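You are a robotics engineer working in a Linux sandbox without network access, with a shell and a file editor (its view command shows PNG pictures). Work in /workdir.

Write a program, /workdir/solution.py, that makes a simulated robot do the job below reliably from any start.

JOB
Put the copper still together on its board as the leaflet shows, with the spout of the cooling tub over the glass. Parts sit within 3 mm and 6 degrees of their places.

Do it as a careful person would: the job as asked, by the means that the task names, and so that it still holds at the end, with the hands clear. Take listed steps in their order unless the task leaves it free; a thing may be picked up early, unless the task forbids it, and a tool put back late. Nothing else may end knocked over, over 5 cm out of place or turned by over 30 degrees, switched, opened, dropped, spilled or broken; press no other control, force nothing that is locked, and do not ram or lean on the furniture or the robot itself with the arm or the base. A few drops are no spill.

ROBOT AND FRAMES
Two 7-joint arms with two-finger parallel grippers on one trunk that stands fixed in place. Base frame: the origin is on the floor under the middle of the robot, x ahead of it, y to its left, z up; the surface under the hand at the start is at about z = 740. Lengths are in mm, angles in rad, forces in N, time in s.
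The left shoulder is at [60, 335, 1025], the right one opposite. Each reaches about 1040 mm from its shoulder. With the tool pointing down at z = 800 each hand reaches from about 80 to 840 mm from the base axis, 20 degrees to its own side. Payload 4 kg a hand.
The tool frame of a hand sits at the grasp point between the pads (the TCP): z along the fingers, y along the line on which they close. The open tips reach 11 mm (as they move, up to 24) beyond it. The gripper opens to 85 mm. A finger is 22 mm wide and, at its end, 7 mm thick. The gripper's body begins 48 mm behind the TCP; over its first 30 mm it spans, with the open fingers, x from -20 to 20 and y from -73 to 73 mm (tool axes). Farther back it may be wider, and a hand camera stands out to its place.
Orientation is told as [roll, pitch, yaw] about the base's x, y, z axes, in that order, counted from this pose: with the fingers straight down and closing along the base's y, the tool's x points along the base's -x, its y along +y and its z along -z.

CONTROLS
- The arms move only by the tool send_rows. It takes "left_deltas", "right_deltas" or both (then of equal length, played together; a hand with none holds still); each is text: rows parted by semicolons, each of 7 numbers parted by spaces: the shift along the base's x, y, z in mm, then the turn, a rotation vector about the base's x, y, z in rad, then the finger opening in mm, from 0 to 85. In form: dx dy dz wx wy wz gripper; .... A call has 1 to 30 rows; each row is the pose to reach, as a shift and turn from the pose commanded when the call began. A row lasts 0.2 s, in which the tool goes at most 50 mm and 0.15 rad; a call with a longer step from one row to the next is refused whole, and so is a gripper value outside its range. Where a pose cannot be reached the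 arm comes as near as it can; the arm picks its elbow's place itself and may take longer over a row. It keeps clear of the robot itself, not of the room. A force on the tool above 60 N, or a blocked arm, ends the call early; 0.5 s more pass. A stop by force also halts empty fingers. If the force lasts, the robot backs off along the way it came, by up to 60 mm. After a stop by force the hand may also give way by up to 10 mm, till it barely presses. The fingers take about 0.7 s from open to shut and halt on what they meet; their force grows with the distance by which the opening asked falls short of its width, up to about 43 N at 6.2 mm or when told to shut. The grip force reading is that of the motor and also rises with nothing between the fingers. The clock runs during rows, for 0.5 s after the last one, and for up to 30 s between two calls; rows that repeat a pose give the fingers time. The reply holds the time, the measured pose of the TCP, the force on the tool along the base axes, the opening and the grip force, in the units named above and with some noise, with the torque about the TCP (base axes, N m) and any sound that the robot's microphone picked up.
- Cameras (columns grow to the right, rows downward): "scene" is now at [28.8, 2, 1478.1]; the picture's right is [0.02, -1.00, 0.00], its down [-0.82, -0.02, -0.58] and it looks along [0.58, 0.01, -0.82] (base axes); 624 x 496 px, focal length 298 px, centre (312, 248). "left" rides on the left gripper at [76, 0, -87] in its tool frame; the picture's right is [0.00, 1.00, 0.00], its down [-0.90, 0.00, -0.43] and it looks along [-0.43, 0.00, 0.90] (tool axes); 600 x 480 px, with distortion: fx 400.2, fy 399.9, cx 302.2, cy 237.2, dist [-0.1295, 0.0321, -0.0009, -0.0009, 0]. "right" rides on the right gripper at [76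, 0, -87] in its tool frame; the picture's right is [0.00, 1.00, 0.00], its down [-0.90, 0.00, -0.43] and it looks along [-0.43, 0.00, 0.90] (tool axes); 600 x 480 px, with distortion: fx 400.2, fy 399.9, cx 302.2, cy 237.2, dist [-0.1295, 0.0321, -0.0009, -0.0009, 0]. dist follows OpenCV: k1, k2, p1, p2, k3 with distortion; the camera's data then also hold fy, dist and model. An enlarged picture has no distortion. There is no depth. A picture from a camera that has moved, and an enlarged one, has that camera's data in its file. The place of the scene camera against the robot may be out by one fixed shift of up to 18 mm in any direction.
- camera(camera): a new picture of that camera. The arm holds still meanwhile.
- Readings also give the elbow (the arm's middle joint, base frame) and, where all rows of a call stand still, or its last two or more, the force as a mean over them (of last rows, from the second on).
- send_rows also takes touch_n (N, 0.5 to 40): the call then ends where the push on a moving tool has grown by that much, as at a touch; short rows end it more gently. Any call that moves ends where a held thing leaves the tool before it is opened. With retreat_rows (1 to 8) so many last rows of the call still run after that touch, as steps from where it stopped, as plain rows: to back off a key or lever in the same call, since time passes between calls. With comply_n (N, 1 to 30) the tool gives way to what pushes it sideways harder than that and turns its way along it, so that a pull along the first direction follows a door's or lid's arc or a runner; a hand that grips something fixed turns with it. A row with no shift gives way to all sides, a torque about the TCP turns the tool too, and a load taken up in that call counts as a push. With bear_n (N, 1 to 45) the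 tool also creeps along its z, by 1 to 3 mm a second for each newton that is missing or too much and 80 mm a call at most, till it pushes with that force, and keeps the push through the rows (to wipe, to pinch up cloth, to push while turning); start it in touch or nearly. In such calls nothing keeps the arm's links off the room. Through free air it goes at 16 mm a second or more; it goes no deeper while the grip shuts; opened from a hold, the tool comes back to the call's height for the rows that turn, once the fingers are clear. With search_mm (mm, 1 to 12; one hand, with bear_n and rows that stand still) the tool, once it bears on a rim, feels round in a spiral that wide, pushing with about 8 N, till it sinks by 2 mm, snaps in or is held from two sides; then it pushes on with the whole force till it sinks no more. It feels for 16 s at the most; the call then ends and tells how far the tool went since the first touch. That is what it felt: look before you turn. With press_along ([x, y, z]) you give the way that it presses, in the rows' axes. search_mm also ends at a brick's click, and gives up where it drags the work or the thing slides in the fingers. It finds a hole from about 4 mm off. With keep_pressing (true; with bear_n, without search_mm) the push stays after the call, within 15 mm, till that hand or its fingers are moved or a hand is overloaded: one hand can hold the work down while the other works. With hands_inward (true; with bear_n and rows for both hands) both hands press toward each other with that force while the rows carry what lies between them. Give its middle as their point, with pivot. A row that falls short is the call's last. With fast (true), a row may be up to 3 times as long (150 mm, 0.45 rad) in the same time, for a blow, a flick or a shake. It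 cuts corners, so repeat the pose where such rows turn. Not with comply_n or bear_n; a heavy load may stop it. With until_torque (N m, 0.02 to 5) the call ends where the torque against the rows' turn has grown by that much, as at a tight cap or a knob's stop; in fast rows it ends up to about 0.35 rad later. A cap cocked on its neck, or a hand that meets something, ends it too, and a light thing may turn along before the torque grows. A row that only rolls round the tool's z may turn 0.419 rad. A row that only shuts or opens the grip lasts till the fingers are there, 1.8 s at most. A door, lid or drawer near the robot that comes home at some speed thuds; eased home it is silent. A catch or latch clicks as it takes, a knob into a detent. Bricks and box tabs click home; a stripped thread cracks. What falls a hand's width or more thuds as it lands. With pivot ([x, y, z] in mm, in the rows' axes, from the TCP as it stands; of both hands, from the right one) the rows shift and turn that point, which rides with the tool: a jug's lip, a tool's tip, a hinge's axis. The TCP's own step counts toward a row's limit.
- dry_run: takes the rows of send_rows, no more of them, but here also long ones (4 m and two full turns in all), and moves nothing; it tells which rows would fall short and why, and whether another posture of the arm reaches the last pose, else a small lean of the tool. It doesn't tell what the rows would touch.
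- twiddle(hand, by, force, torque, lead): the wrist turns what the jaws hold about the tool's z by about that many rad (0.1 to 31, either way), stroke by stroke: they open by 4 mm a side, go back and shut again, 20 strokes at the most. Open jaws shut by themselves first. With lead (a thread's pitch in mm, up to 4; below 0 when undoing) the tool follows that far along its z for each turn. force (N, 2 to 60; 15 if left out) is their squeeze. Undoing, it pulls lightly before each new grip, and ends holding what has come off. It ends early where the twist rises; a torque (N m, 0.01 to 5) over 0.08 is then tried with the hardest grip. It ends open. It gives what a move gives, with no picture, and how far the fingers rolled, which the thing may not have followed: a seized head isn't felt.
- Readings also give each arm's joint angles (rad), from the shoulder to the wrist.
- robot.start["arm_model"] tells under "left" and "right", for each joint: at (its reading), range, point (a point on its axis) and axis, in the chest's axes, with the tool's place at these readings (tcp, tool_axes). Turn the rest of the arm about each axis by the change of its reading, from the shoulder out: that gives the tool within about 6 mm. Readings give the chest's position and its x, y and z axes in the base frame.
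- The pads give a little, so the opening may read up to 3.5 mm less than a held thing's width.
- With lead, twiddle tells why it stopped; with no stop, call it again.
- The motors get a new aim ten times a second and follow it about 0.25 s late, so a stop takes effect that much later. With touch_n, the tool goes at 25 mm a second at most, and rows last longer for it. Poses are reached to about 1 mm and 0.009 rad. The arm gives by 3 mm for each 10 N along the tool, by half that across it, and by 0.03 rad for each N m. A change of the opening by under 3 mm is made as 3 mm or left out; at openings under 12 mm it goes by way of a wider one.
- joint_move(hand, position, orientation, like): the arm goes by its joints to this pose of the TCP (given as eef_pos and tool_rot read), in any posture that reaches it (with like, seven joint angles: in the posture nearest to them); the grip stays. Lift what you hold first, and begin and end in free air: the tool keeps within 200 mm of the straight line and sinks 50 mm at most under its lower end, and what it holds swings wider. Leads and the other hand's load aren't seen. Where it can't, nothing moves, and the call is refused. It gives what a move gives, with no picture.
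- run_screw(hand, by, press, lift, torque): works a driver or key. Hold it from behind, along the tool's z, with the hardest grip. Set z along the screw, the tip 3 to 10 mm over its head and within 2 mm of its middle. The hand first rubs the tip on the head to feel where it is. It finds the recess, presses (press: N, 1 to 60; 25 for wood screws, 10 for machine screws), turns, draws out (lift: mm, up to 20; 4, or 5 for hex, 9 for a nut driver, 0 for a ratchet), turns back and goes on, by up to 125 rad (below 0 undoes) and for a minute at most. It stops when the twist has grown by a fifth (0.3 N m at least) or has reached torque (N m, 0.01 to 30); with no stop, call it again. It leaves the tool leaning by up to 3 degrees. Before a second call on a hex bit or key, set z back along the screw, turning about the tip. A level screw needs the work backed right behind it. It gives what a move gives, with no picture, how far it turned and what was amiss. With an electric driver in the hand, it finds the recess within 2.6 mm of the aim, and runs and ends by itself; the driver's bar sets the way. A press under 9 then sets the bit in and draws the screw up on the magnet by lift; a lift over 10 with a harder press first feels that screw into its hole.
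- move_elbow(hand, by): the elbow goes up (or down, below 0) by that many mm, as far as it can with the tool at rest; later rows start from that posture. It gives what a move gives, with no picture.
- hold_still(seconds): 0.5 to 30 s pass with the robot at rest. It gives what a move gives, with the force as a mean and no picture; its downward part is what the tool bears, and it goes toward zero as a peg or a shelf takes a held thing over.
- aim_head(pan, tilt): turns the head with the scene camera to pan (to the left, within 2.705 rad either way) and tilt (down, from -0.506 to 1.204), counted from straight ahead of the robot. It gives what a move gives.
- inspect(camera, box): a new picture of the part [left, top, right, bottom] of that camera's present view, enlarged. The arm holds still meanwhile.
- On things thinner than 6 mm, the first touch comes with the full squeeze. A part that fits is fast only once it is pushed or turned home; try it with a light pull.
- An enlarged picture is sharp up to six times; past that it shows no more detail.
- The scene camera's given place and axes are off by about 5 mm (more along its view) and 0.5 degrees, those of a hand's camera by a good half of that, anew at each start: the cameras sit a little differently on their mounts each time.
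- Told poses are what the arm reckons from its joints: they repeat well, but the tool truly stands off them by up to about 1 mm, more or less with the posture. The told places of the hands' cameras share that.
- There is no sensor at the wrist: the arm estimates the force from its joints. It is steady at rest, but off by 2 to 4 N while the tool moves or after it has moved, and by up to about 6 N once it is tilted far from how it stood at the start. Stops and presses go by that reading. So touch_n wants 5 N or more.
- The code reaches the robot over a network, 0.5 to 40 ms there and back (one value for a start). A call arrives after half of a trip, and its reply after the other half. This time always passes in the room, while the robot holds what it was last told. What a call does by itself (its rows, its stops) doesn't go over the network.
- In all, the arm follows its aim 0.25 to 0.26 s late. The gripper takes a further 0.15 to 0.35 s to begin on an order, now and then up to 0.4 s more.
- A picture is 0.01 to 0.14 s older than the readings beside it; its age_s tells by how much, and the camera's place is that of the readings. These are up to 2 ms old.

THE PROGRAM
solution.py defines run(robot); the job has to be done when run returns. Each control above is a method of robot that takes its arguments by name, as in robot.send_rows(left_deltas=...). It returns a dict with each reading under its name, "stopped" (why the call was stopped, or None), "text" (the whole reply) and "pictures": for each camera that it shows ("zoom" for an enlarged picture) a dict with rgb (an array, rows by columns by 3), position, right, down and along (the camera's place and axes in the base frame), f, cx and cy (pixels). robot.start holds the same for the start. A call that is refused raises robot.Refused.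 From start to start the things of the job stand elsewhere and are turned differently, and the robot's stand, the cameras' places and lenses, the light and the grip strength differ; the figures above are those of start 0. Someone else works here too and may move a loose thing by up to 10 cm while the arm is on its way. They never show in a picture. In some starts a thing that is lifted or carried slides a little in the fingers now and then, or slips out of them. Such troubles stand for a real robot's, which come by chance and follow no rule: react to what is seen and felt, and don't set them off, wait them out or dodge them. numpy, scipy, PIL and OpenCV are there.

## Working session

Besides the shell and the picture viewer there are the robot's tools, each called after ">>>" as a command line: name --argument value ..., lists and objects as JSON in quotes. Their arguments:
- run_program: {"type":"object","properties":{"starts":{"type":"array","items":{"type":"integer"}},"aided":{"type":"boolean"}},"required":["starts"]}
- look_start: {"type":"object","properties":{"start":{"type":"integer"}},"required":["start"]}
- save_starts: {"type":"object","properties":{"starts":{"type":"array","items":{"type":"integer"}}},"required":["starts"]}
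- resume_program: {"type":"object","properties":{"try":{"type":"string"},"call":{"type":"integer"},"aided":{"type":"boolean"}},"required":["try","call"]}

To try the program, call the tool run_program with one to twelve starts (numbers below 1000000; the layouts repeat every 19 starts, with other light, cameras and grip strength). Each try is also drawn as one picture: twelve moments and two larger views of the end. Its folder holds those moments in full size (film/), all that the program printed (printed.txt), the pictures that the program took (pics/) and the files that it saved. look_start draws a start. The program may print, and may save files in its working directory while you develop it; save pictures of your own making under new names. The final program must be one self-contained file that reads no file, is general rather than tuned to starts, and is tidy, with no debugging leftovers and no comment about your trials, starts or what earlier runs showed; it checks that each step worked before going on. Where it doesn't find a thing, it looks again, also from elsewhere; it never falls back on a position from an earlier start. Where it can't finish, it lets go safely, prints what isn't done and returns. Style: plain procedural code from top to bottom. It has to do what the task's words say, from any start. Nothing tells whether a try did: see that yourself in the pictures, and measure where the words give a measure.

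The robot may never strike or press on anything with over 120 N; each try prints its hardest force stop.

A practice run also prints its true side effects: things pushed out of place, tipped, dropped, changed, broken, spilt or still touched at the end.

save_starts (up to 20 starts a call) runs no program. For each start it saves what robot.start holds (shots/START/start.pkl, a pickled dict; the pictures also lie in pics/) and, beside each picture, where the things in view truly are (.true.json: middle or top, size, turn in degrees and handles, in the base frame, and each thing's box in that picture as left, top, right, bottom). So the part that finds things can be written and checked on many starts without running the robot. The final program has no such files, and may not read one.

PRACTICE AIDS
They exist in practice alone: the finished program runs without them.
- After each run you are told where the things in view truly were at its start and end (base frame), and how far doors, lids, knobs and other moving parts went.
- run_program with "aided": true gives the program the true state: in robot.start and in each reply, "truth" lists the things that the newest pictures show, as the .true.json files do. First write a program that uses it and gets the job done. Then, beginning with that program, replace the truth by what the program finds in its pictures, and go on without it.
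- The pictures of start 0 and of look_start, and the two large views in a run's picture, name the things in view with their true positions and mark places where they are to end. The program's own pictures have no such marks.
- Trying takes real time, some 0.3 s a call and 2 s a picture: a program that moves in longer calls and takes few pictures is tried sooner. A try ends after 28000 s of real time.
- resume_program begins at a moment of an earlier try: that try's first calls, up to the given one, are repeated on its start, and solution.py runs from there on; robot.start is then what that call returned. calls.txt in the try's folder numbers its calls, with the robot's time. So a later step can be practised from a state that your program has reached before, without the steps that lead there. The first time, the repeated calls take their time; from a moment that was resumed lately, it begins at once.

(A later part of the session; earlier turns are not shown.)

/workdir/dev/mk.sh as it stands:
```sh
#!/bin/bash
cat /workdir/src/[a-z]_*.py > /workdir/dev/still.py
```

```bash
cd /workdir && cat src/e_steps.py; cat dev/wrap.py dev/hooks.py; cat solution.py
```

```text
# ---------------------------------------------------------------- taking and placing

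# The ways to hold each part, the best first: the width between the pads, the point between them, their slope,
# and the turns in degrees about the part's axis that lead to such grips from one that closes along x.
ACROSS = range(0, 180, 15)
GRIPS = {
    "burner": [(45.5, (0, 0, 17), 0, ACROSS)],
    "tripod": [(8.1, (45.2, 0, 47), 0, (45, 60, 75, 165, 180, 195, 285, 300, 315)),
               (9.5, (44.5, 0, 53), 0, (60, 180, 300)), (8.8, (0, 52, 22), 0, (30, 150, 270))],
    "boiler": [(58, (0, 0, 78.5), 0, ACROSS)],
    "sieve": [(13, (0, 0, 30), 0, ACROSS)],
    "head": [(24, (0, 0, 69), 0, ACROSS)],
    "glass": [(39, (0, 0, 33), 0, ACROSS)],
    "tub": [(5.2, (45.7, 0, 70), 0.05, EVERY_TURN), (7, (45.5, 0, 81), 0.05, EVERY_TURN)],
    "coil": [(24, (0, 0, 95), 0, ACROSS)],
    "neck": [(11.5, (0, 0, 70.5), 0, (90,)), (15.8, (-49, 0, 92), 0, (0,))],
    "thermometer": [(30, (0, 0, 23), 0, ACROSS)]}


def grips(name, width, point, slope, degrees):
    """The hand's poses in the part's frame that hold it so, coming from about above as it lies, and their costs."""
    mesh = mesh_of(name)
    points = np.vstack([mesh["spots"][:1500], mesh["points"]])
    sides, slants, overlaps = np.reshape(np.meshgrid((90, -90), range(-180, 180, 10), (2, 5, 8, 12, 17)), (3, -1))
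    fan = hand_poses((0, 0, 0), np.radians(np.c_[0 * sides, slants, sides]))
    fan[:, :3, 3] = (overlaps - tip(width))[:, None] * fan[:, :3, 2]
    holds, costs = [], []
    for angle in np.radians(degrees):
        poses = spin(angle) @ frame(point, (0, slope, 0)) @ fan
        lean, skew = tilt(things[name] @ poses, -UP), (things[name] @ poses)[:, 2, 1]
        keep = (lean < 1.25) & (np.abs(skew) < 0.6)
        keep[keep] = ~fouls((points - poses[keep, None, :3, 3]) @ poses[keep, :3, :3], width)
        holds.append(poses[keep])
        costs.append((6 / overlaps + 4 * lean ** 2 + 8 * skew ** 2)[keep])
    return np.concatenate(holds), np.concatenate(costs)


def crowding(hand, poses, points, maps):
    """A cost that grows as the hand, here or on its way out, comes near to things, and is infinite at a touch."""
    near = np.maximum(rises(hand, poses, points, maps), rises(hand, backed(poses, 50), points, maps))
    near = near > -np.array([[1], [2.5], [2.5], [2.5]])
    return np.where(near[0], np.inf, 4 * near[1] + 1.5 * near[2] + 0.5 * near[3])


def ways_to_hold(name, maps):
    """Each (hand, width, poses of that hand in the part's frame, costs) in which the part can be taken or is held."""
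    ways = [(hand, openings[hand], inv(pose)[None], np.zeros(1)) for hand, (_, pose) in held.items()]
    for rank, grip in enumerate([] if held else GRIPS[kind(name)]):
        holds, costs = grips(name, *grip)
        for hand in SIDES:
            taking = things[name] @ holds
            cost = costs + 3 * rank + 0.5 * parked(hand) + strain(hand, taking) + strain(hand, backed(taking, 70))
            keep = np.isfinite(cost)
            if keep.any():
                cost[keep] += crowding(hand, taking[keep], hand_points(grip[0], grip[0] + 18), maps)
                keep = np.isfinite(cost)
                ways.append((hand, grip[0], holds[keep], cost[keep]))
    return ways


def places_on_table(name, pose):
    """Poses in which to set a part down so that it is then easier to take, and their costs.

    That is upright, or for a part that cannot stand, with its top and the right side toward the robot.
    """
    mesh, board = mesh_of(name), things["board"]
    spots = table_spots(60)
    free = height_maps([mesh["radius"] + 25], name)[0].take(map_cells(spots)) < TABLE + 3
    spots = spots[free & on_table(spots, 100)]
    far = norm(spots - board[:3, 3], axis=1) / 100 + norm(spots - pose[:3, 3], axis=1) / 200
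    hinge = (1, 0, 0) if name == "neck" or tilt(pose) < 0.2 else unit(np.cross(pose[2, :3], UP))
    best = {"neck": -90 * np.sign(board[0, 1]), "thermometer": 50}.get(name, 0)
    goals, costs = [], []
    for lean in (0, 20, -20, 45, -45, 70, -70, 90, -90, 110, 135):
        for yaw in np.radians(range(0, 360, 30)):
            attitude = lying(mesh, spin(yaw) @ frame(turn=np.radians(lean) * np.array(hinge)))
            for k in np.argsort(far)[:10]:
                goal = frame(spots[k]) @ attitude
                if np.greater(gap(goal, pose), (60, 0.7)).any():
                    goals.append(goal)
                    costs.append(far[k] + abs(lean - best) / 8 + 4 * attitude[0, 2])
    return np.reshape(goals, (-1, 4, 4)), np.array(costs)


def destinations(name, pose, set_aside):
    """Where the part may go, the best first: poses, their costs, their depth and the hand's steepest lean there."""
    if not set_aside:
        depth = SEATS[name][2]
        yield seats(name), 0, depth, 1.5 if name in RESTS else 0.55
        if name == "thermometer":
            yield seats(name, EVERY_TURN), 0, depth, 1.5
    yield *places_on_table(name, pose), 0, 1.45


def plan(name, doubt, set_aside=False):
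    """Hand, width, grip, goal and depth of the easiest next move of the part; with doubt, of another easy one."""
    pose = next((tool(hand) @ hold for hand, (_, hold) in held.items()), things.get(name))
    maps, chance = height_maps((2, 6, 12, 20), name), np.random.default_rng(doubt)
    ways = ways_to_hold(name, maps)
    for goals, goal_costs, depth, steepest in destinations(name, pose, set_aside):
        lowest, move = np.inf, None
        for hand, width, holds, costs in ways:
            some = np.argsort(costs)[:60000 // (len(goals) + 1)]
            holds, costs = holds[some], costs[some] + doubt * chance.random(len(some))
            placing = goals[:, None] @ holds
            lean = tilt(placing, -UP)
            cost = (costs + np.reshape(goal_costs + doubt * chance.random(len(goals)), (-1, 1))
                    + np.where(lean < steepest, 5 * lean ** 2, np.inf)
                    + strain(hand, placing) + strain(hand, raised(placing, depth + 30))
                    + 0.15 * np.abs(posture(hand, placing)[4] - posture(hand, pose @ holds)[4]))
            order = np.argsort(cost, None)
            for first in range(0, len(order), 200):
                i, k = np.unravel_index(order[first:first + 200], cost.shape)
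                if cost[i[0], k[0]] >= lowest:
                    break
                total = cost[i, k] + crowding(hand, placing[i, k], hand_points(width, width + 10), maps)
                if total.min() < lowest:
                    j = np.argmin(total)
                    lowest, move = total[j], (hand, width, holds[k[j]], goals[i[j]], depth)
        if move:
            return move
    raise Trouble("there is no way to move the %s" % name)


def look_in_hand(robot, hand):
    """Corrects how the held part sits in the fingers."""
    name, hold = held[hand]
    mesh, pose, others = mesh_of(name), tool(hand) @ hold, bodies()
    views = [hand_view(robot, hand, corners(mesh, pose))]
    firm = home_in(mesh, [pose], shifts_within(0), views, others, (0.3, 0.7, 0.15, 0.01, 0.002, 0.015), tool(hand))
    best, shifts = (1.12 * score_in(views, mesh, firm, others), firm), shifts_within(10, 1.2, tool(hand)[:3, ::2].T)
    pads = tool(hand) @ frame((0, 0, tip(openings[hand]) - 8))
    for degrees in (range(-6, 7, 3), range(-90, 91, 4)):
        guesses = [pads @ frame(turn=(0, angle, 0)) @ inv(pads) @ pose for angle in np.radians(degrees)]
        slid = home_in(mesh, guesses, shifts, views, others, (1, 0.7, 3, 0.02, 0.03, 0.03), tool(hand))
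        best = max(best, (score_in(views, mesh, slid, others), slid), key=lambda item: item[0])
        if best[0] > WELL_SEEN:
            break
    if best[0] < 0.28:
        raise Trouble("the %s is not seen in the fingers" % name)
    held[hand] = name, inv(tool(hand)) @ best[1]
    if np.greater(gap(held[hand][1], hold), (15, 0.15)).any():
        raise Trouble("the %s has turned in the fingers" % name)


def take(robot, name, hand, width, grip):
    mesh, planned = mesh_of(name), things[name]
    clear = tip(width) + 25 - corners(mesh, inv(grip))[:, 2].min()
    park(robot, but=hand)
    openings[hand] = width + 18
    travel(robot, hand, backed(planned @ grip, clear))
    for back, reach in ((clear, 12), (0, 4)):
        if not track(name, hand_view(robot, hand, corners(mesh, things[name])), reach):
            lose(name)
            raise Trouble("the %s is not where it was" % name)
        if np.greater(gap(things[name], planned), (8, 0.15)).any():
            raise Trouble("the %s has been moved" % name)
        follow(robot, hand, backed(things[name] @ grip, back), 10)
        if back:
            follow(robot, hand, things[name] @ grip, 5, touch_n=8)
            if gap(tool(hand), things[name] @ grip)[0] > 3:
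                raise Trouble("the fingers met something on their way to the %s" % name)
    pause(robot)
    hold = inv(tool(hand)) @ things[name]
    set_fingers(robot, hand, 0)
    if abs(readings[hand + "_gripper_width"] - width) > 3.5:
        set_fingers(robot, hand, width + 18)
        raise Trouble("the fingers missed the %s" % name)
    openings[hand], held[hand] = width, (name, hold)
    del things[name]
    rise(robot, hand, 20, 5)
    look_in_hand(robot, hand)


def let_go(robot, hand, by):
    name, hold = held.pop(hand)
    things[name] = tool(hand) @ hold
    set_fingers(robot, hand, min(openings[hand] + by, 85))
    follow(robot, hand, backed(aims[hand], 55), 10)


def set_down(robot, name, hand, goal):
    """Sets the held part down on the table, to be taken anew."""
    travel(robot, hand, raised(goal, 25) @ inv(held[hand][1]))
    follow(robot, hand, raised(aims[hand], -35), 3, touch_n=7)
    let_go(robot, hand, 24)
    lose(name)


def put_in(robot, name, hand, goal, depth):
    """Puts the held part into its seat."""
    travel(robot, hand, raised(goal, depth + 20) @ inv(held[hand][1]))
    look_in_hand(robot, hand)
    change = track_still(hand_view(robot, hand), [(mesh_of(name), tool(hand) @ held[hand][1])])
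    if gap(change @ goal, goal)[0] > 8:
        raise Trouble("the board has been moved")
    seated = change @ goal @ inv(held[hand][1])
    follow(robot, hand, raised(seated, depth + 12), 8)
    follow(robot, hand, raised(seated, depth + 4), 8)
    pause(robot)
    follow(robot, hand, raised(seated, -1.5), 2 if depth < 20 else 4, touch_n=15)
    if tool(hand)[2, 3] > seated[2, 3] + 2.5:
        send(robot, hand, np.array([aims[hand]] * 2), bear_n=14, search_mm=3, press_along=[0, 0, -1])
        aims[hand] = tool(hand)
    if abs(tool(hand)[2, 3] - seated[2, 3]) > 3.5:
        raise Trouble("the %s did not go in" % name)
    pause(robot)
    let_go(robot, hand, 10)


def back_off(robot):
    """Gets the hands clear after a step that went wrong."""
    for hand in SIDES:
        if hand in held:
            rise(robot, hand, 25, 5)
        elif not parked(hand):
            set_fingers(robot, hand, min(max(openings[hand], readings[hand + "_gripper_width"] + 10), 85))
            follow(robot, hand, backed(aims[hand], 40), 8, touch_n=15)


def take_stock(robot):
    """Takes back what is known of the parts that are no longer seen in their places."""
    for name in review(robot):
        if name not in built:
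            lose(name)
        elif SEATS[name][3] not in built:
            built.remove(name)


def advance(robot, name, doubt):
    """One move of a part toward its seat, or the look that finds it sitting there."""
    if not held:
        if name not in missing:
            examine(robot, name)
        for lost in list(missing):
            find(robot, lost)
        if in_place(name, 1 + doubt / 8):
            built.append(name)
            return
        if SEATS[name][3] in built:
            raise Trouble("the %s is under the %s" % (name, SEATS[name][3]))
        take(robot, name, *plan(name, doubt)[:3])
    hand, _, _, goal, depth = plan(name, doubt, set_aside=doubt % 5 == 4)
    if depth:
        put_in(robot, name, hand, goal, depth)
    else:
        set_down(robot, name, hand, goal)


def assemble(robot):
    ends = [seats(name)[0] for name in ("tripod 1", "tripod 2")]
    if "tripod 1" in things and "tripod 2" in things:
        things["tripod 1"], things["tripod 2"] = sorted(
            (things["tripod 1"], things["tripod 2"]), key=lambda pose: gap(pose, ends[0])[0] - gap(pose, ends[1])[0])
    turns, mishap = dict.fromkeys(SEATS, 0), None
    while len(built) < len(SEATS):
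        try:
            if mishap:
                back_off(robot)
            if isinstance(mishap, Dropped):
                take_stock(robot)
            mishap = None
            name = next(name for name in SEATS if name not in built)
            turns[name] += 1
            if turns[name] > 16:
                return
            advance(robot, name, max(turns[name] - 2, 0))
            if len(built) == len(SEATS):
                take_stock(robot)
        except (Trouble, robot.Refused) as trouble:
            print("Trying again:", trouble)
            mishap = trouble


def clear_hands(robot):
    """Sets down what is still held and takes the hands away."""
    for doubt in range(5):
        try:
            for hand, (name, _) in list(held.items()):
                if doubt < 3:
                    set_down(robot, name, hand, plan(name, doubt, set_aside=True)[3])
                else:
                    follow(robot, hand, raised(aims[hand], TABLE - aims[hand][2, 3]), 5, touch_n=7)
                    let_go(robot, hand, 24)
            if doubt or len(built) < len(SEATS):
                back_off(robot)
            park(robot)
            return
        except (Trouble, robot.Refused) as trouble:
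            print("Trying again:", trouble)
    print("The hands could not be taken away.")


def run(robot):
    readings.update(robot.start)
    for hand in SIDES:
        picture = robot.start["pictures"][hand]
        aims[hand], lenses[hand] = tool(hand), dict(picture, mount=inv(tool(hand)) @ told_pose(picture))
    for _ in range(3):
        try:
            survey(robot)
        except (Trouble, robot.Refused) as trouble:
            print("Trying again:", trouble)
        else:
            assemble(robot)
            break
    clear_hands(robot)
    undone = [name for name in SEATS if name not in built or not in_place(name, 1.15)]
    print("Not in place: " + ", ".join(undone) if undone else "The still is put together.")
import sys,time,pickle,functools,traceback
import numpy as np
from dl import *
LOG=open('log.txt','w',buffering=1); TRUTH={}; REC=[]; NP=[0]
def log(*a): print(*a,file=LOG)
def r(x,n=1): return np.round(np.asarray(x,float),n).tolist()
class Proxy:
    def __init__(s,robot):
        s.r=robot; s.start=robot.start; s.Refused=robot.Refused; s.n=0; s.see(robot.start); s.f=open('/dev/null' if SHOTS[0] else 'rec.pkl','wb'); pickle.dump(('start',{},s.slim(robot.start)),s.f)
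    def slim(s,o):
        o=dict(o); o['pictures']={k:dict(p,rgb=cv2.imencode('.png',np.asarray(p['rgb']))[1]) for k,p in (o.get('pictures') or {}).items()}; return o
    def see(s,o):
        for t in o.get('truth') or []:
            if t['name']=='iron tripod': continue
            TRUTH[KIND.get(t['name'],t['name'])]=t
        if o.get('truth'): TRUTH['last']=o['truth']
        c=[t for t in o.get('truth') or [] if t['name']=='iron tripod']
        if len(c)==2: TRUTH['tripods']=c
    def __getattr__(s,k):
        def f(**kw):
            o=getattr(s.r,k)(**kw); s.n+=1; s.see(o); pickle.dump((k,kw,s.slim(o)),s.f); s.f.flush(); NP[0]=s.n
            if k=='send_rows':
                h='left' if 'left_deltas' in kw else 'right'; rows=kw[h+'_deltas'].split(';')
                log('  #%d %s %d rows %s %s-> %s %s w%.1f F%s %s'%(s.n,h[0],len(rows),r(rows[-1].split()[:3]),{a:b for a,b in kw.items() if 'deltas' not in a} or '',o[h+'_eef_pos'],r(o[h+'_tool_rot'],2),o[h+'_gripper_width'],r(o[h+'_wrist_force'],0),o['stopped'] or ''),*[l for l in o['text'].split('\n') if 'reach' in l or 'sound' in l or 'heard' in l])
            elif k=='dry_run' and 'every row' not in o['text']: log('  #%d dry'%s.n,o['text'][:300])
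            return o
        return f
def err(name,P):
    c=[tp(t) for t in TRUTH.get('last',[]) if KIND.get(t['name'],t['name'])==name.rstrip(' 12')]
    if not c: return None
    Q=min((q for _,q in c),key=lambda q:norm(q[:2,3]-P[:2,3])); return r(P[:3,3]-Q[:3,3]),r(np.degrees(np.arctan2(*(Q[:3,:3].T@P[:3,:3])[1::-1,0])),0)
def pz(P): return r(P[:3,3]),r(Rotation.from_matrix(P[:3,:3]).as_euler('xyz',degrees=True))
import os
SHOTS=[os.environ.get('SHOTS')]
def shot(v,label,items):
    if not SHOTS[0]: return
    im=draw(v,items); cv2.putText(im,'#%d %s'%(NP[0],label),(4,16),0,0.55,(255,255,0),2)
    cv2.imwrite('%s/%04d_%s.png'%(SHOTS[0],NP[0],label.replace(' ','_')),im[...,::-1])
def hook(name,after):
    f=getattr(S,name)
    @functools.wraps(f)
    def g(*a,**k):
        out=f(*a,**k); after(out,*a,**k); return out
    setattr(S,name,g)
def main(robot,fn=None):
    t0=time.time(); p=Proxy(robot)
    import hooks; hooks.install(sys.modules[__name__])
    try: (fn or S.run)(p)
    except Exception: log(traceback.format_exc()); print(traceback.format_exc()[-150:])
    finally: log('real %.0f s'%(time.time()-t0))
import numpy as np,os,json,time,resource
from numpy.linalg import inv,norm
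def install(W):
    S=W.S; log=W.log; r=W.r; last={'views':[]}
    def N(): return '#%d'%W.NP[0]
    def sc(o,vs,m,*a,**k):
        last['s']=o
        if k.get('strict'): last.setdefault('strict',[]).append(round(o,2))
        if last.get('marks') is not None: last['marks'].append(o)
    W.hook('score_in',sc)
    def truth(n,P):
        c=[t for t in W.TRUTH.get('last',[]) if W.KIND.get(t['name'],t['name'])==S.kind(n)]
        if not c: return None
        p=S.corners(S.mesh_of(n),P); mid=(p.min(0)+p.max(0))/2
        t=min(c,key=lambda t:norm(mid-t['centre']))
        if abs(t['tilt'])<3: return W.err(n,P)
        return 'TILT %s/%.0f mid'%(t['tilt'],np.degrees(S.tilt(P))),r(S.place(P,S.mesh_of(n)['middle'])-t['centre'])
    def tr(o,n,v,*a,**k):
        log(N(),'track',n,v['camera'],o,'%.2f'%last['s'],W.pz(S.things[n]),truth(n,S.things[n])); W.shot(v,'track '+n,[(S.mesh_of(n),S.things[n])])
    W.hook('track',tr)
    def se(o,m,att,sp,st,v,*a,**k):
        last['q']=o[0][0] if o else 0
        if k.get('loose'):
            log(N(),'fallen',v['camera'],[(round(s,2),r(P[:3,3],0),round(np.degrees(S.tilt(P)))) for s,P in o[:3]],'%.0fs'%(time.process_time()-last.get('t',0)))
            W.shot(v,'fallen',[(m,P) for s,P in o[:1]])
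    W.hook('search',se)
    W.hook('resting_spots',lambda *a,**k:last.update(t=time.process_time()))
    W.hook('search_upright',lambda o,n,v,*a,**k:log(N(),'seek',n,v['camera'],o is not None,'%.2f'%last['q'],W.pz(o) if o is not None else ''))
    W.hook('calibrate',lambda o,*a:log('mounts',{k:W.pz(m) for k,m in S.mounts.items()},'board',W.pz(S.things['board'])))
    def pa(o,*a):
        log('  #%d pause'%W.NP[0],*[(S.readings[h+'_eef_pos'],S.readings[h+'_gripper_width'],S.readings[h+'_wrist_force']) for h in S.SIDES if abs(S.readings[h+'_eef_pos'][1])<690])
    W.hook('pause',pa)
    def hv(o,*a,**k):
        last['v']=o
        if last.get('ex') is not None: last['ex'].append(o)
    W.hook('hand_view',hv)
    def around(name,before,after):
        f=getattr(S,name)
        def g(*a,**k):
            st=before(*a,**k); out='EXC'
            try: out=f(*a,**k); return out
            finally: after(out,st,*a,**k)
        setattr(S,name,g)
    def ex(o,st,robot,n,*a):
        P=S.things.get(n); vs=last.pop('ex')
        log(N(),'examine',n,o,len(vs),'views',last.pop('strict',[]),*([W.pz(P),truth(n,P),'off',W.pz(inv(S.seats(n)[0])@P) if S.in_place(n,6) else ''] if P is not None else []))
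        for k,v in enumerate(vs): W.shot(v,'examine%d %s'%(k,n),[(S.mesh_of(n),P)] if P is not None else [])
    around('examine',lambda *a:last.update(ex=[],strict=[]),ex)
    def mk(o,st,n,vs):
        s=np.array(last.pop('marks'))
        if len(s):
            d=np.arange(len(s)); b=s.argmax(); log('   mark',n,o,'%.2f/%.2f'%(s[b],s[np.abs((d-b+len(s)/2)%len(s)-len(s)/2)>12].max()),truth(n,S.things[n]))
    around('read_mark',lambda *a:last.update(marks=[]),mk)
    def pl(o,t0,n,doubt,**k):
        if o=='EXC': return
        hand,width,grip,goal,depth=o; T=S.things[n]@grip if n in S.things else S.tool(hand); G=goal@grip; a,b=S.posture(hand,T),S.posture(hand,G)
        log(N(),'PLAN',n,doubt,hand,width,'depth',depth,'tipz %.1f'%S.place(grip,(0,0,S.tip(width)))[2],'lean',r([S.tilt(T,-S.UP),S.tilt(G,-S.UP)],2),'span/bend/roll/twist',[r([a[j],b[j]],1 if j>2 else 0) for j in (2,3,4,5)],W.pz(goal) if not depth else '','%.1fs'%(time.process_time()-t0))
    around('plan',lambda *a,**k:time.process_time(),pl)
    def lih(o,st,robot,hand):
        if hand not in S.held: return
        n,P=S.held[hand]; d=P@inv(st); P=S.tool(hand)@P
        log(N(),'inhand',n,'%.2f'%last['s'],'change',W.pz(d),truth(n,P)); W.shot(last['v'],'inhand '+n,[(S.mesh_of(n),P)])
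    around('look_in_hand',lambda robot,hand:S.held[hand][1],lih)
    def ts(o,b,v,*a):
        log(N(),'still','%.2f'%last['s'],'change',W.pz(inv(b)@S.things['board']),W.err('board',S.things['board']))
        W.shot(v,'still',[(S.mesh_of(n),S.things[n]) for n in ['board']+S.built]+[(S.mesh_of(n),S.tool(h)@p) for h,(n,p) in S.held.items()])
    around('track_still',lambda *a:S.things['board'],ts)
    def rv(o,st,*a): log(N(),'review',o,r(last.pop('marks'),2))
    around('review',lambda *a:last.update(marks=[]),rv)
    W.hook('put_in',lambda o,robot,n,*a:log(N(),'PUT',n))
    def pr(*a):
        log(N(),'PRINT',*a)
    S.print=pr
    W.hook('survey',lambda *a:log('rss',resource.getrusage(0).ru_maxrss//1000))
    def verdict(*a):
        T=W.TRUTH; out=[]
        if 'board' not in T: return
        B=W.tp(T['board'])[1]; bad=[]
        for n in S.SEATS:
            c=T.get('tripods',[]) if S.kind(n)=='tripod' else [T[n]] if n in T else []
            if not c: bad.append(n); continue
            Q=B@S.frame(S.SEATS[n][0]); t=min(c,key=lambda t:norm(W.tp(t)[1][:3,3]-Q[:3,3])); D=inv(Q)@W.tp(t)[1]
            yaw=np.degrees(np.arctan2(D[1,0],D[0,0])); e=min([abs((yaw-a+180)%360-180) for a in S.SEATS[n][1]] or [0])
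            out.append('%s %.1f/%.0f'%(n[:4],norm(D[:3,3]),max(e,t['tilt'])))
            if norm(D[:3,3])>3 or max(e,t['tilt'])>6: bad.append(n)
        msg='VERDICT %s %s rss %d t %.0f'%('BAD '+str(bad) if bad else 'ok',' '.join(out),resource.getrusage(0).ru_maxrss//1000,S.readings['time']); log(msg); print(msg[:80])
    W.hook('run',verdict)
    if os.path.exists('/workdir/dev/mode.py'):
        import mode; mode.install(W,around)
import sys; sys.path.insert(0,'/workdir/dev')
def run(robot):
    import wrap; wrap.main(robot)
```

```bash
cd /workdir && cp solution.py dev/solution_dev.py && ./dev/mk.sh && cp dev/still.py solution.py && ls runs | tail -8 && d=$(ls -d runs/018_*54* | head -1) && ls $d && grep -n -B12 -A12 "stopped on its way" $d/log.txt | cut -c1-260
```

```text
017_start51
017_start52
018_start40
018_start43
018_start49
018_start52
018_start53
018_start54
calls.txt
film
film.png
log.txt
pics
printed.txt
rec.pkl
solution.py
265-  #254 r 1 rows [-0.1, 0.6, -0.0] -> [622.7, -146.0, 825.6] [0.0, -0.0, 2.63] w42.0 F[0.0, 0.0, 2.0] 
266-  #255 pause ([622.7, -146.1, 825.4], 42.0, [0.1, -0.3, 2.1])
267-  #256 r 1 rows [0.0, 0.0, 0.0] -> [622.7, -146.2, 825.5] [-0.0, -0.0, 2.63] w23.9 F[-1.0, -1.0, 4.0] 
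268-  #257 pause ([622.7, -146.2, 825.5], 23.9, [-0.6, -0.5, 4.2])
269-  #258 r 5 rows [0.0, 0.0, 20.0] -> [622.3, -146.2, 845.3] [-0.0, -0.0, 2.63] w23.9 F[1.0, -0.0, -1.0] 
270-  #259 pause ([622.2, -146.2, 844.8], 23.9, [1.1, 0.0, -0.8])
271-#260 inhand head 0.73 change ([0.2, -2.9, -0.4], [-0.4, -0.0, 0.0]) ([0.1, 2.6, 0.8], 145.0)
272-#260 PLAN head 0 right 24 depth 10 tipz 60.8 lean [0.0, 0.01] span/bend/roll/twist [[608.0, 562.0], [1.1, 1.2], [-0.8, -0.7], [0.0, 0.0]]  0.1s
273-  #261 dry right hand would fall short: row 3, 4, 5, 6, 7, 8, 9, 10, 11 (row 3: joint 1 at its end (1 is at the shoulder); short by 36.0 mm and 0.087 rad; another posture of the arm reaches the last pose)
274-  #262 dry right hand would fall short: row 3, 4, 5, 6, 7, 8, 9, 10 (row 3: joint 1 at its end (1 is at the shoulder); short by 30.0 mm and 0.035 rad; another posture of the arm reaches the last pose)
275-  #264 r 12 rows [-159.2, 113.3, 155.3] -> [462.8, -35.2, 999.6] [-0.01, 0.0, 3.07] w23.9 F[1.0, 0.0, 1.0] 
276-  #265 r 1 rows [0.1, 0.3, -5.0] -> [462.8, -35.2, 1000.1] [-0.01, 0.0, 3.07] w23.9 F[1.0, -0.0, 1.0]  right hand out of reach, approached as far as the arm can: row 1 (row 1: joint 1 at its end (1 is at the shoulder); short by 5.0 mm and 0.017 rad)
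277:#265 PRINT Trying again: the right hand was stopped on its way
278-  #266 r 6 rows [0.0, 0.0, 25.0] -> [464.2, -36.7, 1025.9] [-0.03, 0.0, 3.06] w23.9 F[-0.0, 0.0, 0.0] 
279-#266 PLAN head 0 right 24 depth 10 tipz 60.8 lean [0.03, 0.01] span/bend/roll/twist [[586.0, 562.0], [1.3, 1.2], [-0.7, -0.7], [0.0, 0.0]]  0.1s
280-  #267 dry right hand would fall short: row 1 (row 1: joint 1 at its end (1 is at the shoulder); short by 31.0 mm and 0.017 rad; another posture of the arm reaches the last pose)
281-  #268 dry right hand would fall short: row 5 (row 5: joint 1 at its end (1 is at the shoulder); short by 7.0 mm and 0.0 rad; another posture of the arm reaches the last pose)
282-  #269 dry right hand would fall short: row 1, 2, 3, 4, 5 (row 1: joint 1 at its end (1 is at the shoulder); short by 32.0 mm and 0.017 rad; another posture of the arm reaches the last pose)
283-  #271 r 13 rows [-43.0, -264.6, -85.2] -> [419.6, -299.9, 940.4] [0.0, -0.0, -3.14] w23.9 F[-1.0, 3.0, -1.0] 
284-  #273 r 13 rows [43.3, 267.1, 60.5] -> [462.8, -37.0, 1002.9] [-0.01, -0.0, 3.08] w23.9 F[-0.0, -1.0, -0.0]  right hand out of reach, approached as far as the arm can: row 13 (row 13: joint 1 at its end (1 is at the shoulder); short by 6.0 mm and 0.0 rad)
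285-  #274 r 1 rows [0.1, 0.6, -5.5] -> [462.9, -37.1, 997.0] [-0.01, -0.0, 3.08] w23.9 F[0.0, 1.0, 0.0] 
286-  #275 pause ([462.8, -37.0, 997.4], 23.9, [0.4, 0.6, 0.4])
287-#276 inhand head 0.72 change ([-0.1, -0.2, 0.2], [-0.2, 0.1, -0.1]) ([-0.2, 2.7, 0.2], 145.0)
288-  #277 pause ([462.8, -37.0, 997.3], 23.9, [0.5, 0.5, 0.4])
289-#278 still 0.56 change ([-2.6, -1.8, 0.0], [-0.0, -0.0, -0.6]) ([-0.9, 1.8, 0.0], -1.0)
```

>>> run_program --starts '[55,56]'

```text
start 55: the program ran to its end; ended at 565 s after 483 calls; force stops 0; side effects: none; picture: runs/019_start55/film.png
truly, at the start (base frame, mm): still board middle [427.0, 153.0, 753.0], turned -88.0 degrees; spirit burner middle [312.0, 292.0, 758.0], turned -167.0 degrees; iron tripod middle [345.0, 401.0, 767.0], turned -179.0 degrees; iron tripod middle [343.0, -164.0, 767.0], turned 0.0 degrees; copper boiler middle [345.0, 557.0, 783.0], turned 167.0 degrees; brass sieve middle [474.0, 376.0, 759.0], turned -62.0 degrees; onion head middle [602.0, 194.0, 777.0], turned -89.0 degrees; tasting glass middle [352.0, -303.0, 762.0], turned -169.0 degrees; cooling tub middle [583.0, -261.0, 781.0], turned 119.0 degrees; copper coil middle [613.0, 81.0, 792.0], turned -168.0 degrees; swan neck middle [283.0, 150.0, 799.0], turned -88.0 degrees; dial thermometer middle [340.0, -63.0, 754.0], turned -88.0 degrees; leaflet middle [660.0, 515.0, 873.0], turned -86.0 degrees; cider bottle middle [830.0, -270.0, 890.0], turned -133.0 degrees; pipe rest middle [283.0, 150.0, 768.0], turned -88.0 degrees; thermometer rest middle [280.0, -10.0, 749.0], turned -90.0 degrees
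truly, at the end (base frame, mm): still board middle [427.0, 153.0, 753.0], turned -88.0 degrees; iron tripod middle [423.0, 251.0, 785.0], turned 122.0 degrees; iron tripod middle [432.0, 96.0, 785.0], turned -29.0 degrees; copper boiler middle [425.0, 247.0, 847.0], turned 108.0 degrees; brass sieve middle [426.0, 247.0, 892.0], turned -76.0 degrees; onion head middle [425.0, 246.0, 917.0], turned -85.0 degrees; tasting glass middle [431.0, 19.0, 780.0], turned -106.0 degrees; cooling tub middle [430.0, 83.0, 845.0], turned -87.0 degrees; copper coil middle [429.0, 96.0, 868.0], turned -94.0 degrees; swan neck middle [427.0, 170.0, 957.0], turned -89.0 degrees; dial thermometer middle [426.0, 219.0, 1009.0], turned -89.0 degrees
The still is put together.

start 56: the program ran to its end; ended at 556 s after 481 calls; force stops 0; side effects: none; picture: runs/019_start56/film.png
truly, at the start (base frame, mm): still board middle [506.0, -36.0, 753.0], turned -90.0 degrees; spirit burner middle [659.0, -62.0, 758.0], turned -94.0 degrees; iron tripod middle [517.0, 226.0, 767.0], turned 157.0 degrees; iron tripod middle [452.0, -441.0, 767.0], turned -3.0 degrees; copper boiler middle [590.0, 437.0, 783.0], turned -68.0 degrees; brass sieve middle [413.0, 368.0, 759.0], turned 66.0 degrees; onion head middle [660.0, 164.0, 777.0], turned 35.0 degrees; tasting glass middle [348.0, -409.0, 762.0], turned -96.0 degrees; cooling tub middle [602.0, -484.0, 781.0], turned 52.0 degrees; copper coil middle [660.0, -286.0, 792.0], turned -73.0 degrees; swan neck middle [382.0, 54.0, 799.0], turned -92.0 degrees; dial thermometer middle [546.0, -283.0, 754.0], turned 8.0 degrees; pipe rest middle [382.0, 54.0, 768.0], turned -92.0 degrees; thermometer rest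 middle [380.0, -210.0, 749.0], turned -90.0 degrees
truly, at the end (base frame, mm): still board middle [506.0, -36.0, 753.0], turned -90.0 degrees; spirit burner middle [506.0, 59.0, 776.0], turned 176.0 degrees; iron tripod middle [504.0, 63.0, 785.0], turned 120.0 degrees; iron tripod middle [507.0, -87.0, 785.0], turned 90.0 degrees; copper boiler middle [506.0, 60.0, 847.0], turned -113.0 degrees; brass sieve middle [506.0, 61.0, 892.0], turned 36.0 degrees; onion head middle [505.0, 60.0, 917.0], turned 19.0 degrees; tasting glass middle [507.0, -169.0, 780.0], turned -156.0 degrees; cooling tub middle [507.0, -103.0, 845.0], turned -89.0 degrees; copper coil middle [507.0, -89.0, 868.0], turned -94.0 degrees; swan neck middle [506.0, -15.0, 958.0], turned -90.0 degrees; dial thermometer middle [507.0, 33.0, 1009.0], turned -91.0 degrees
The still is put together.
```

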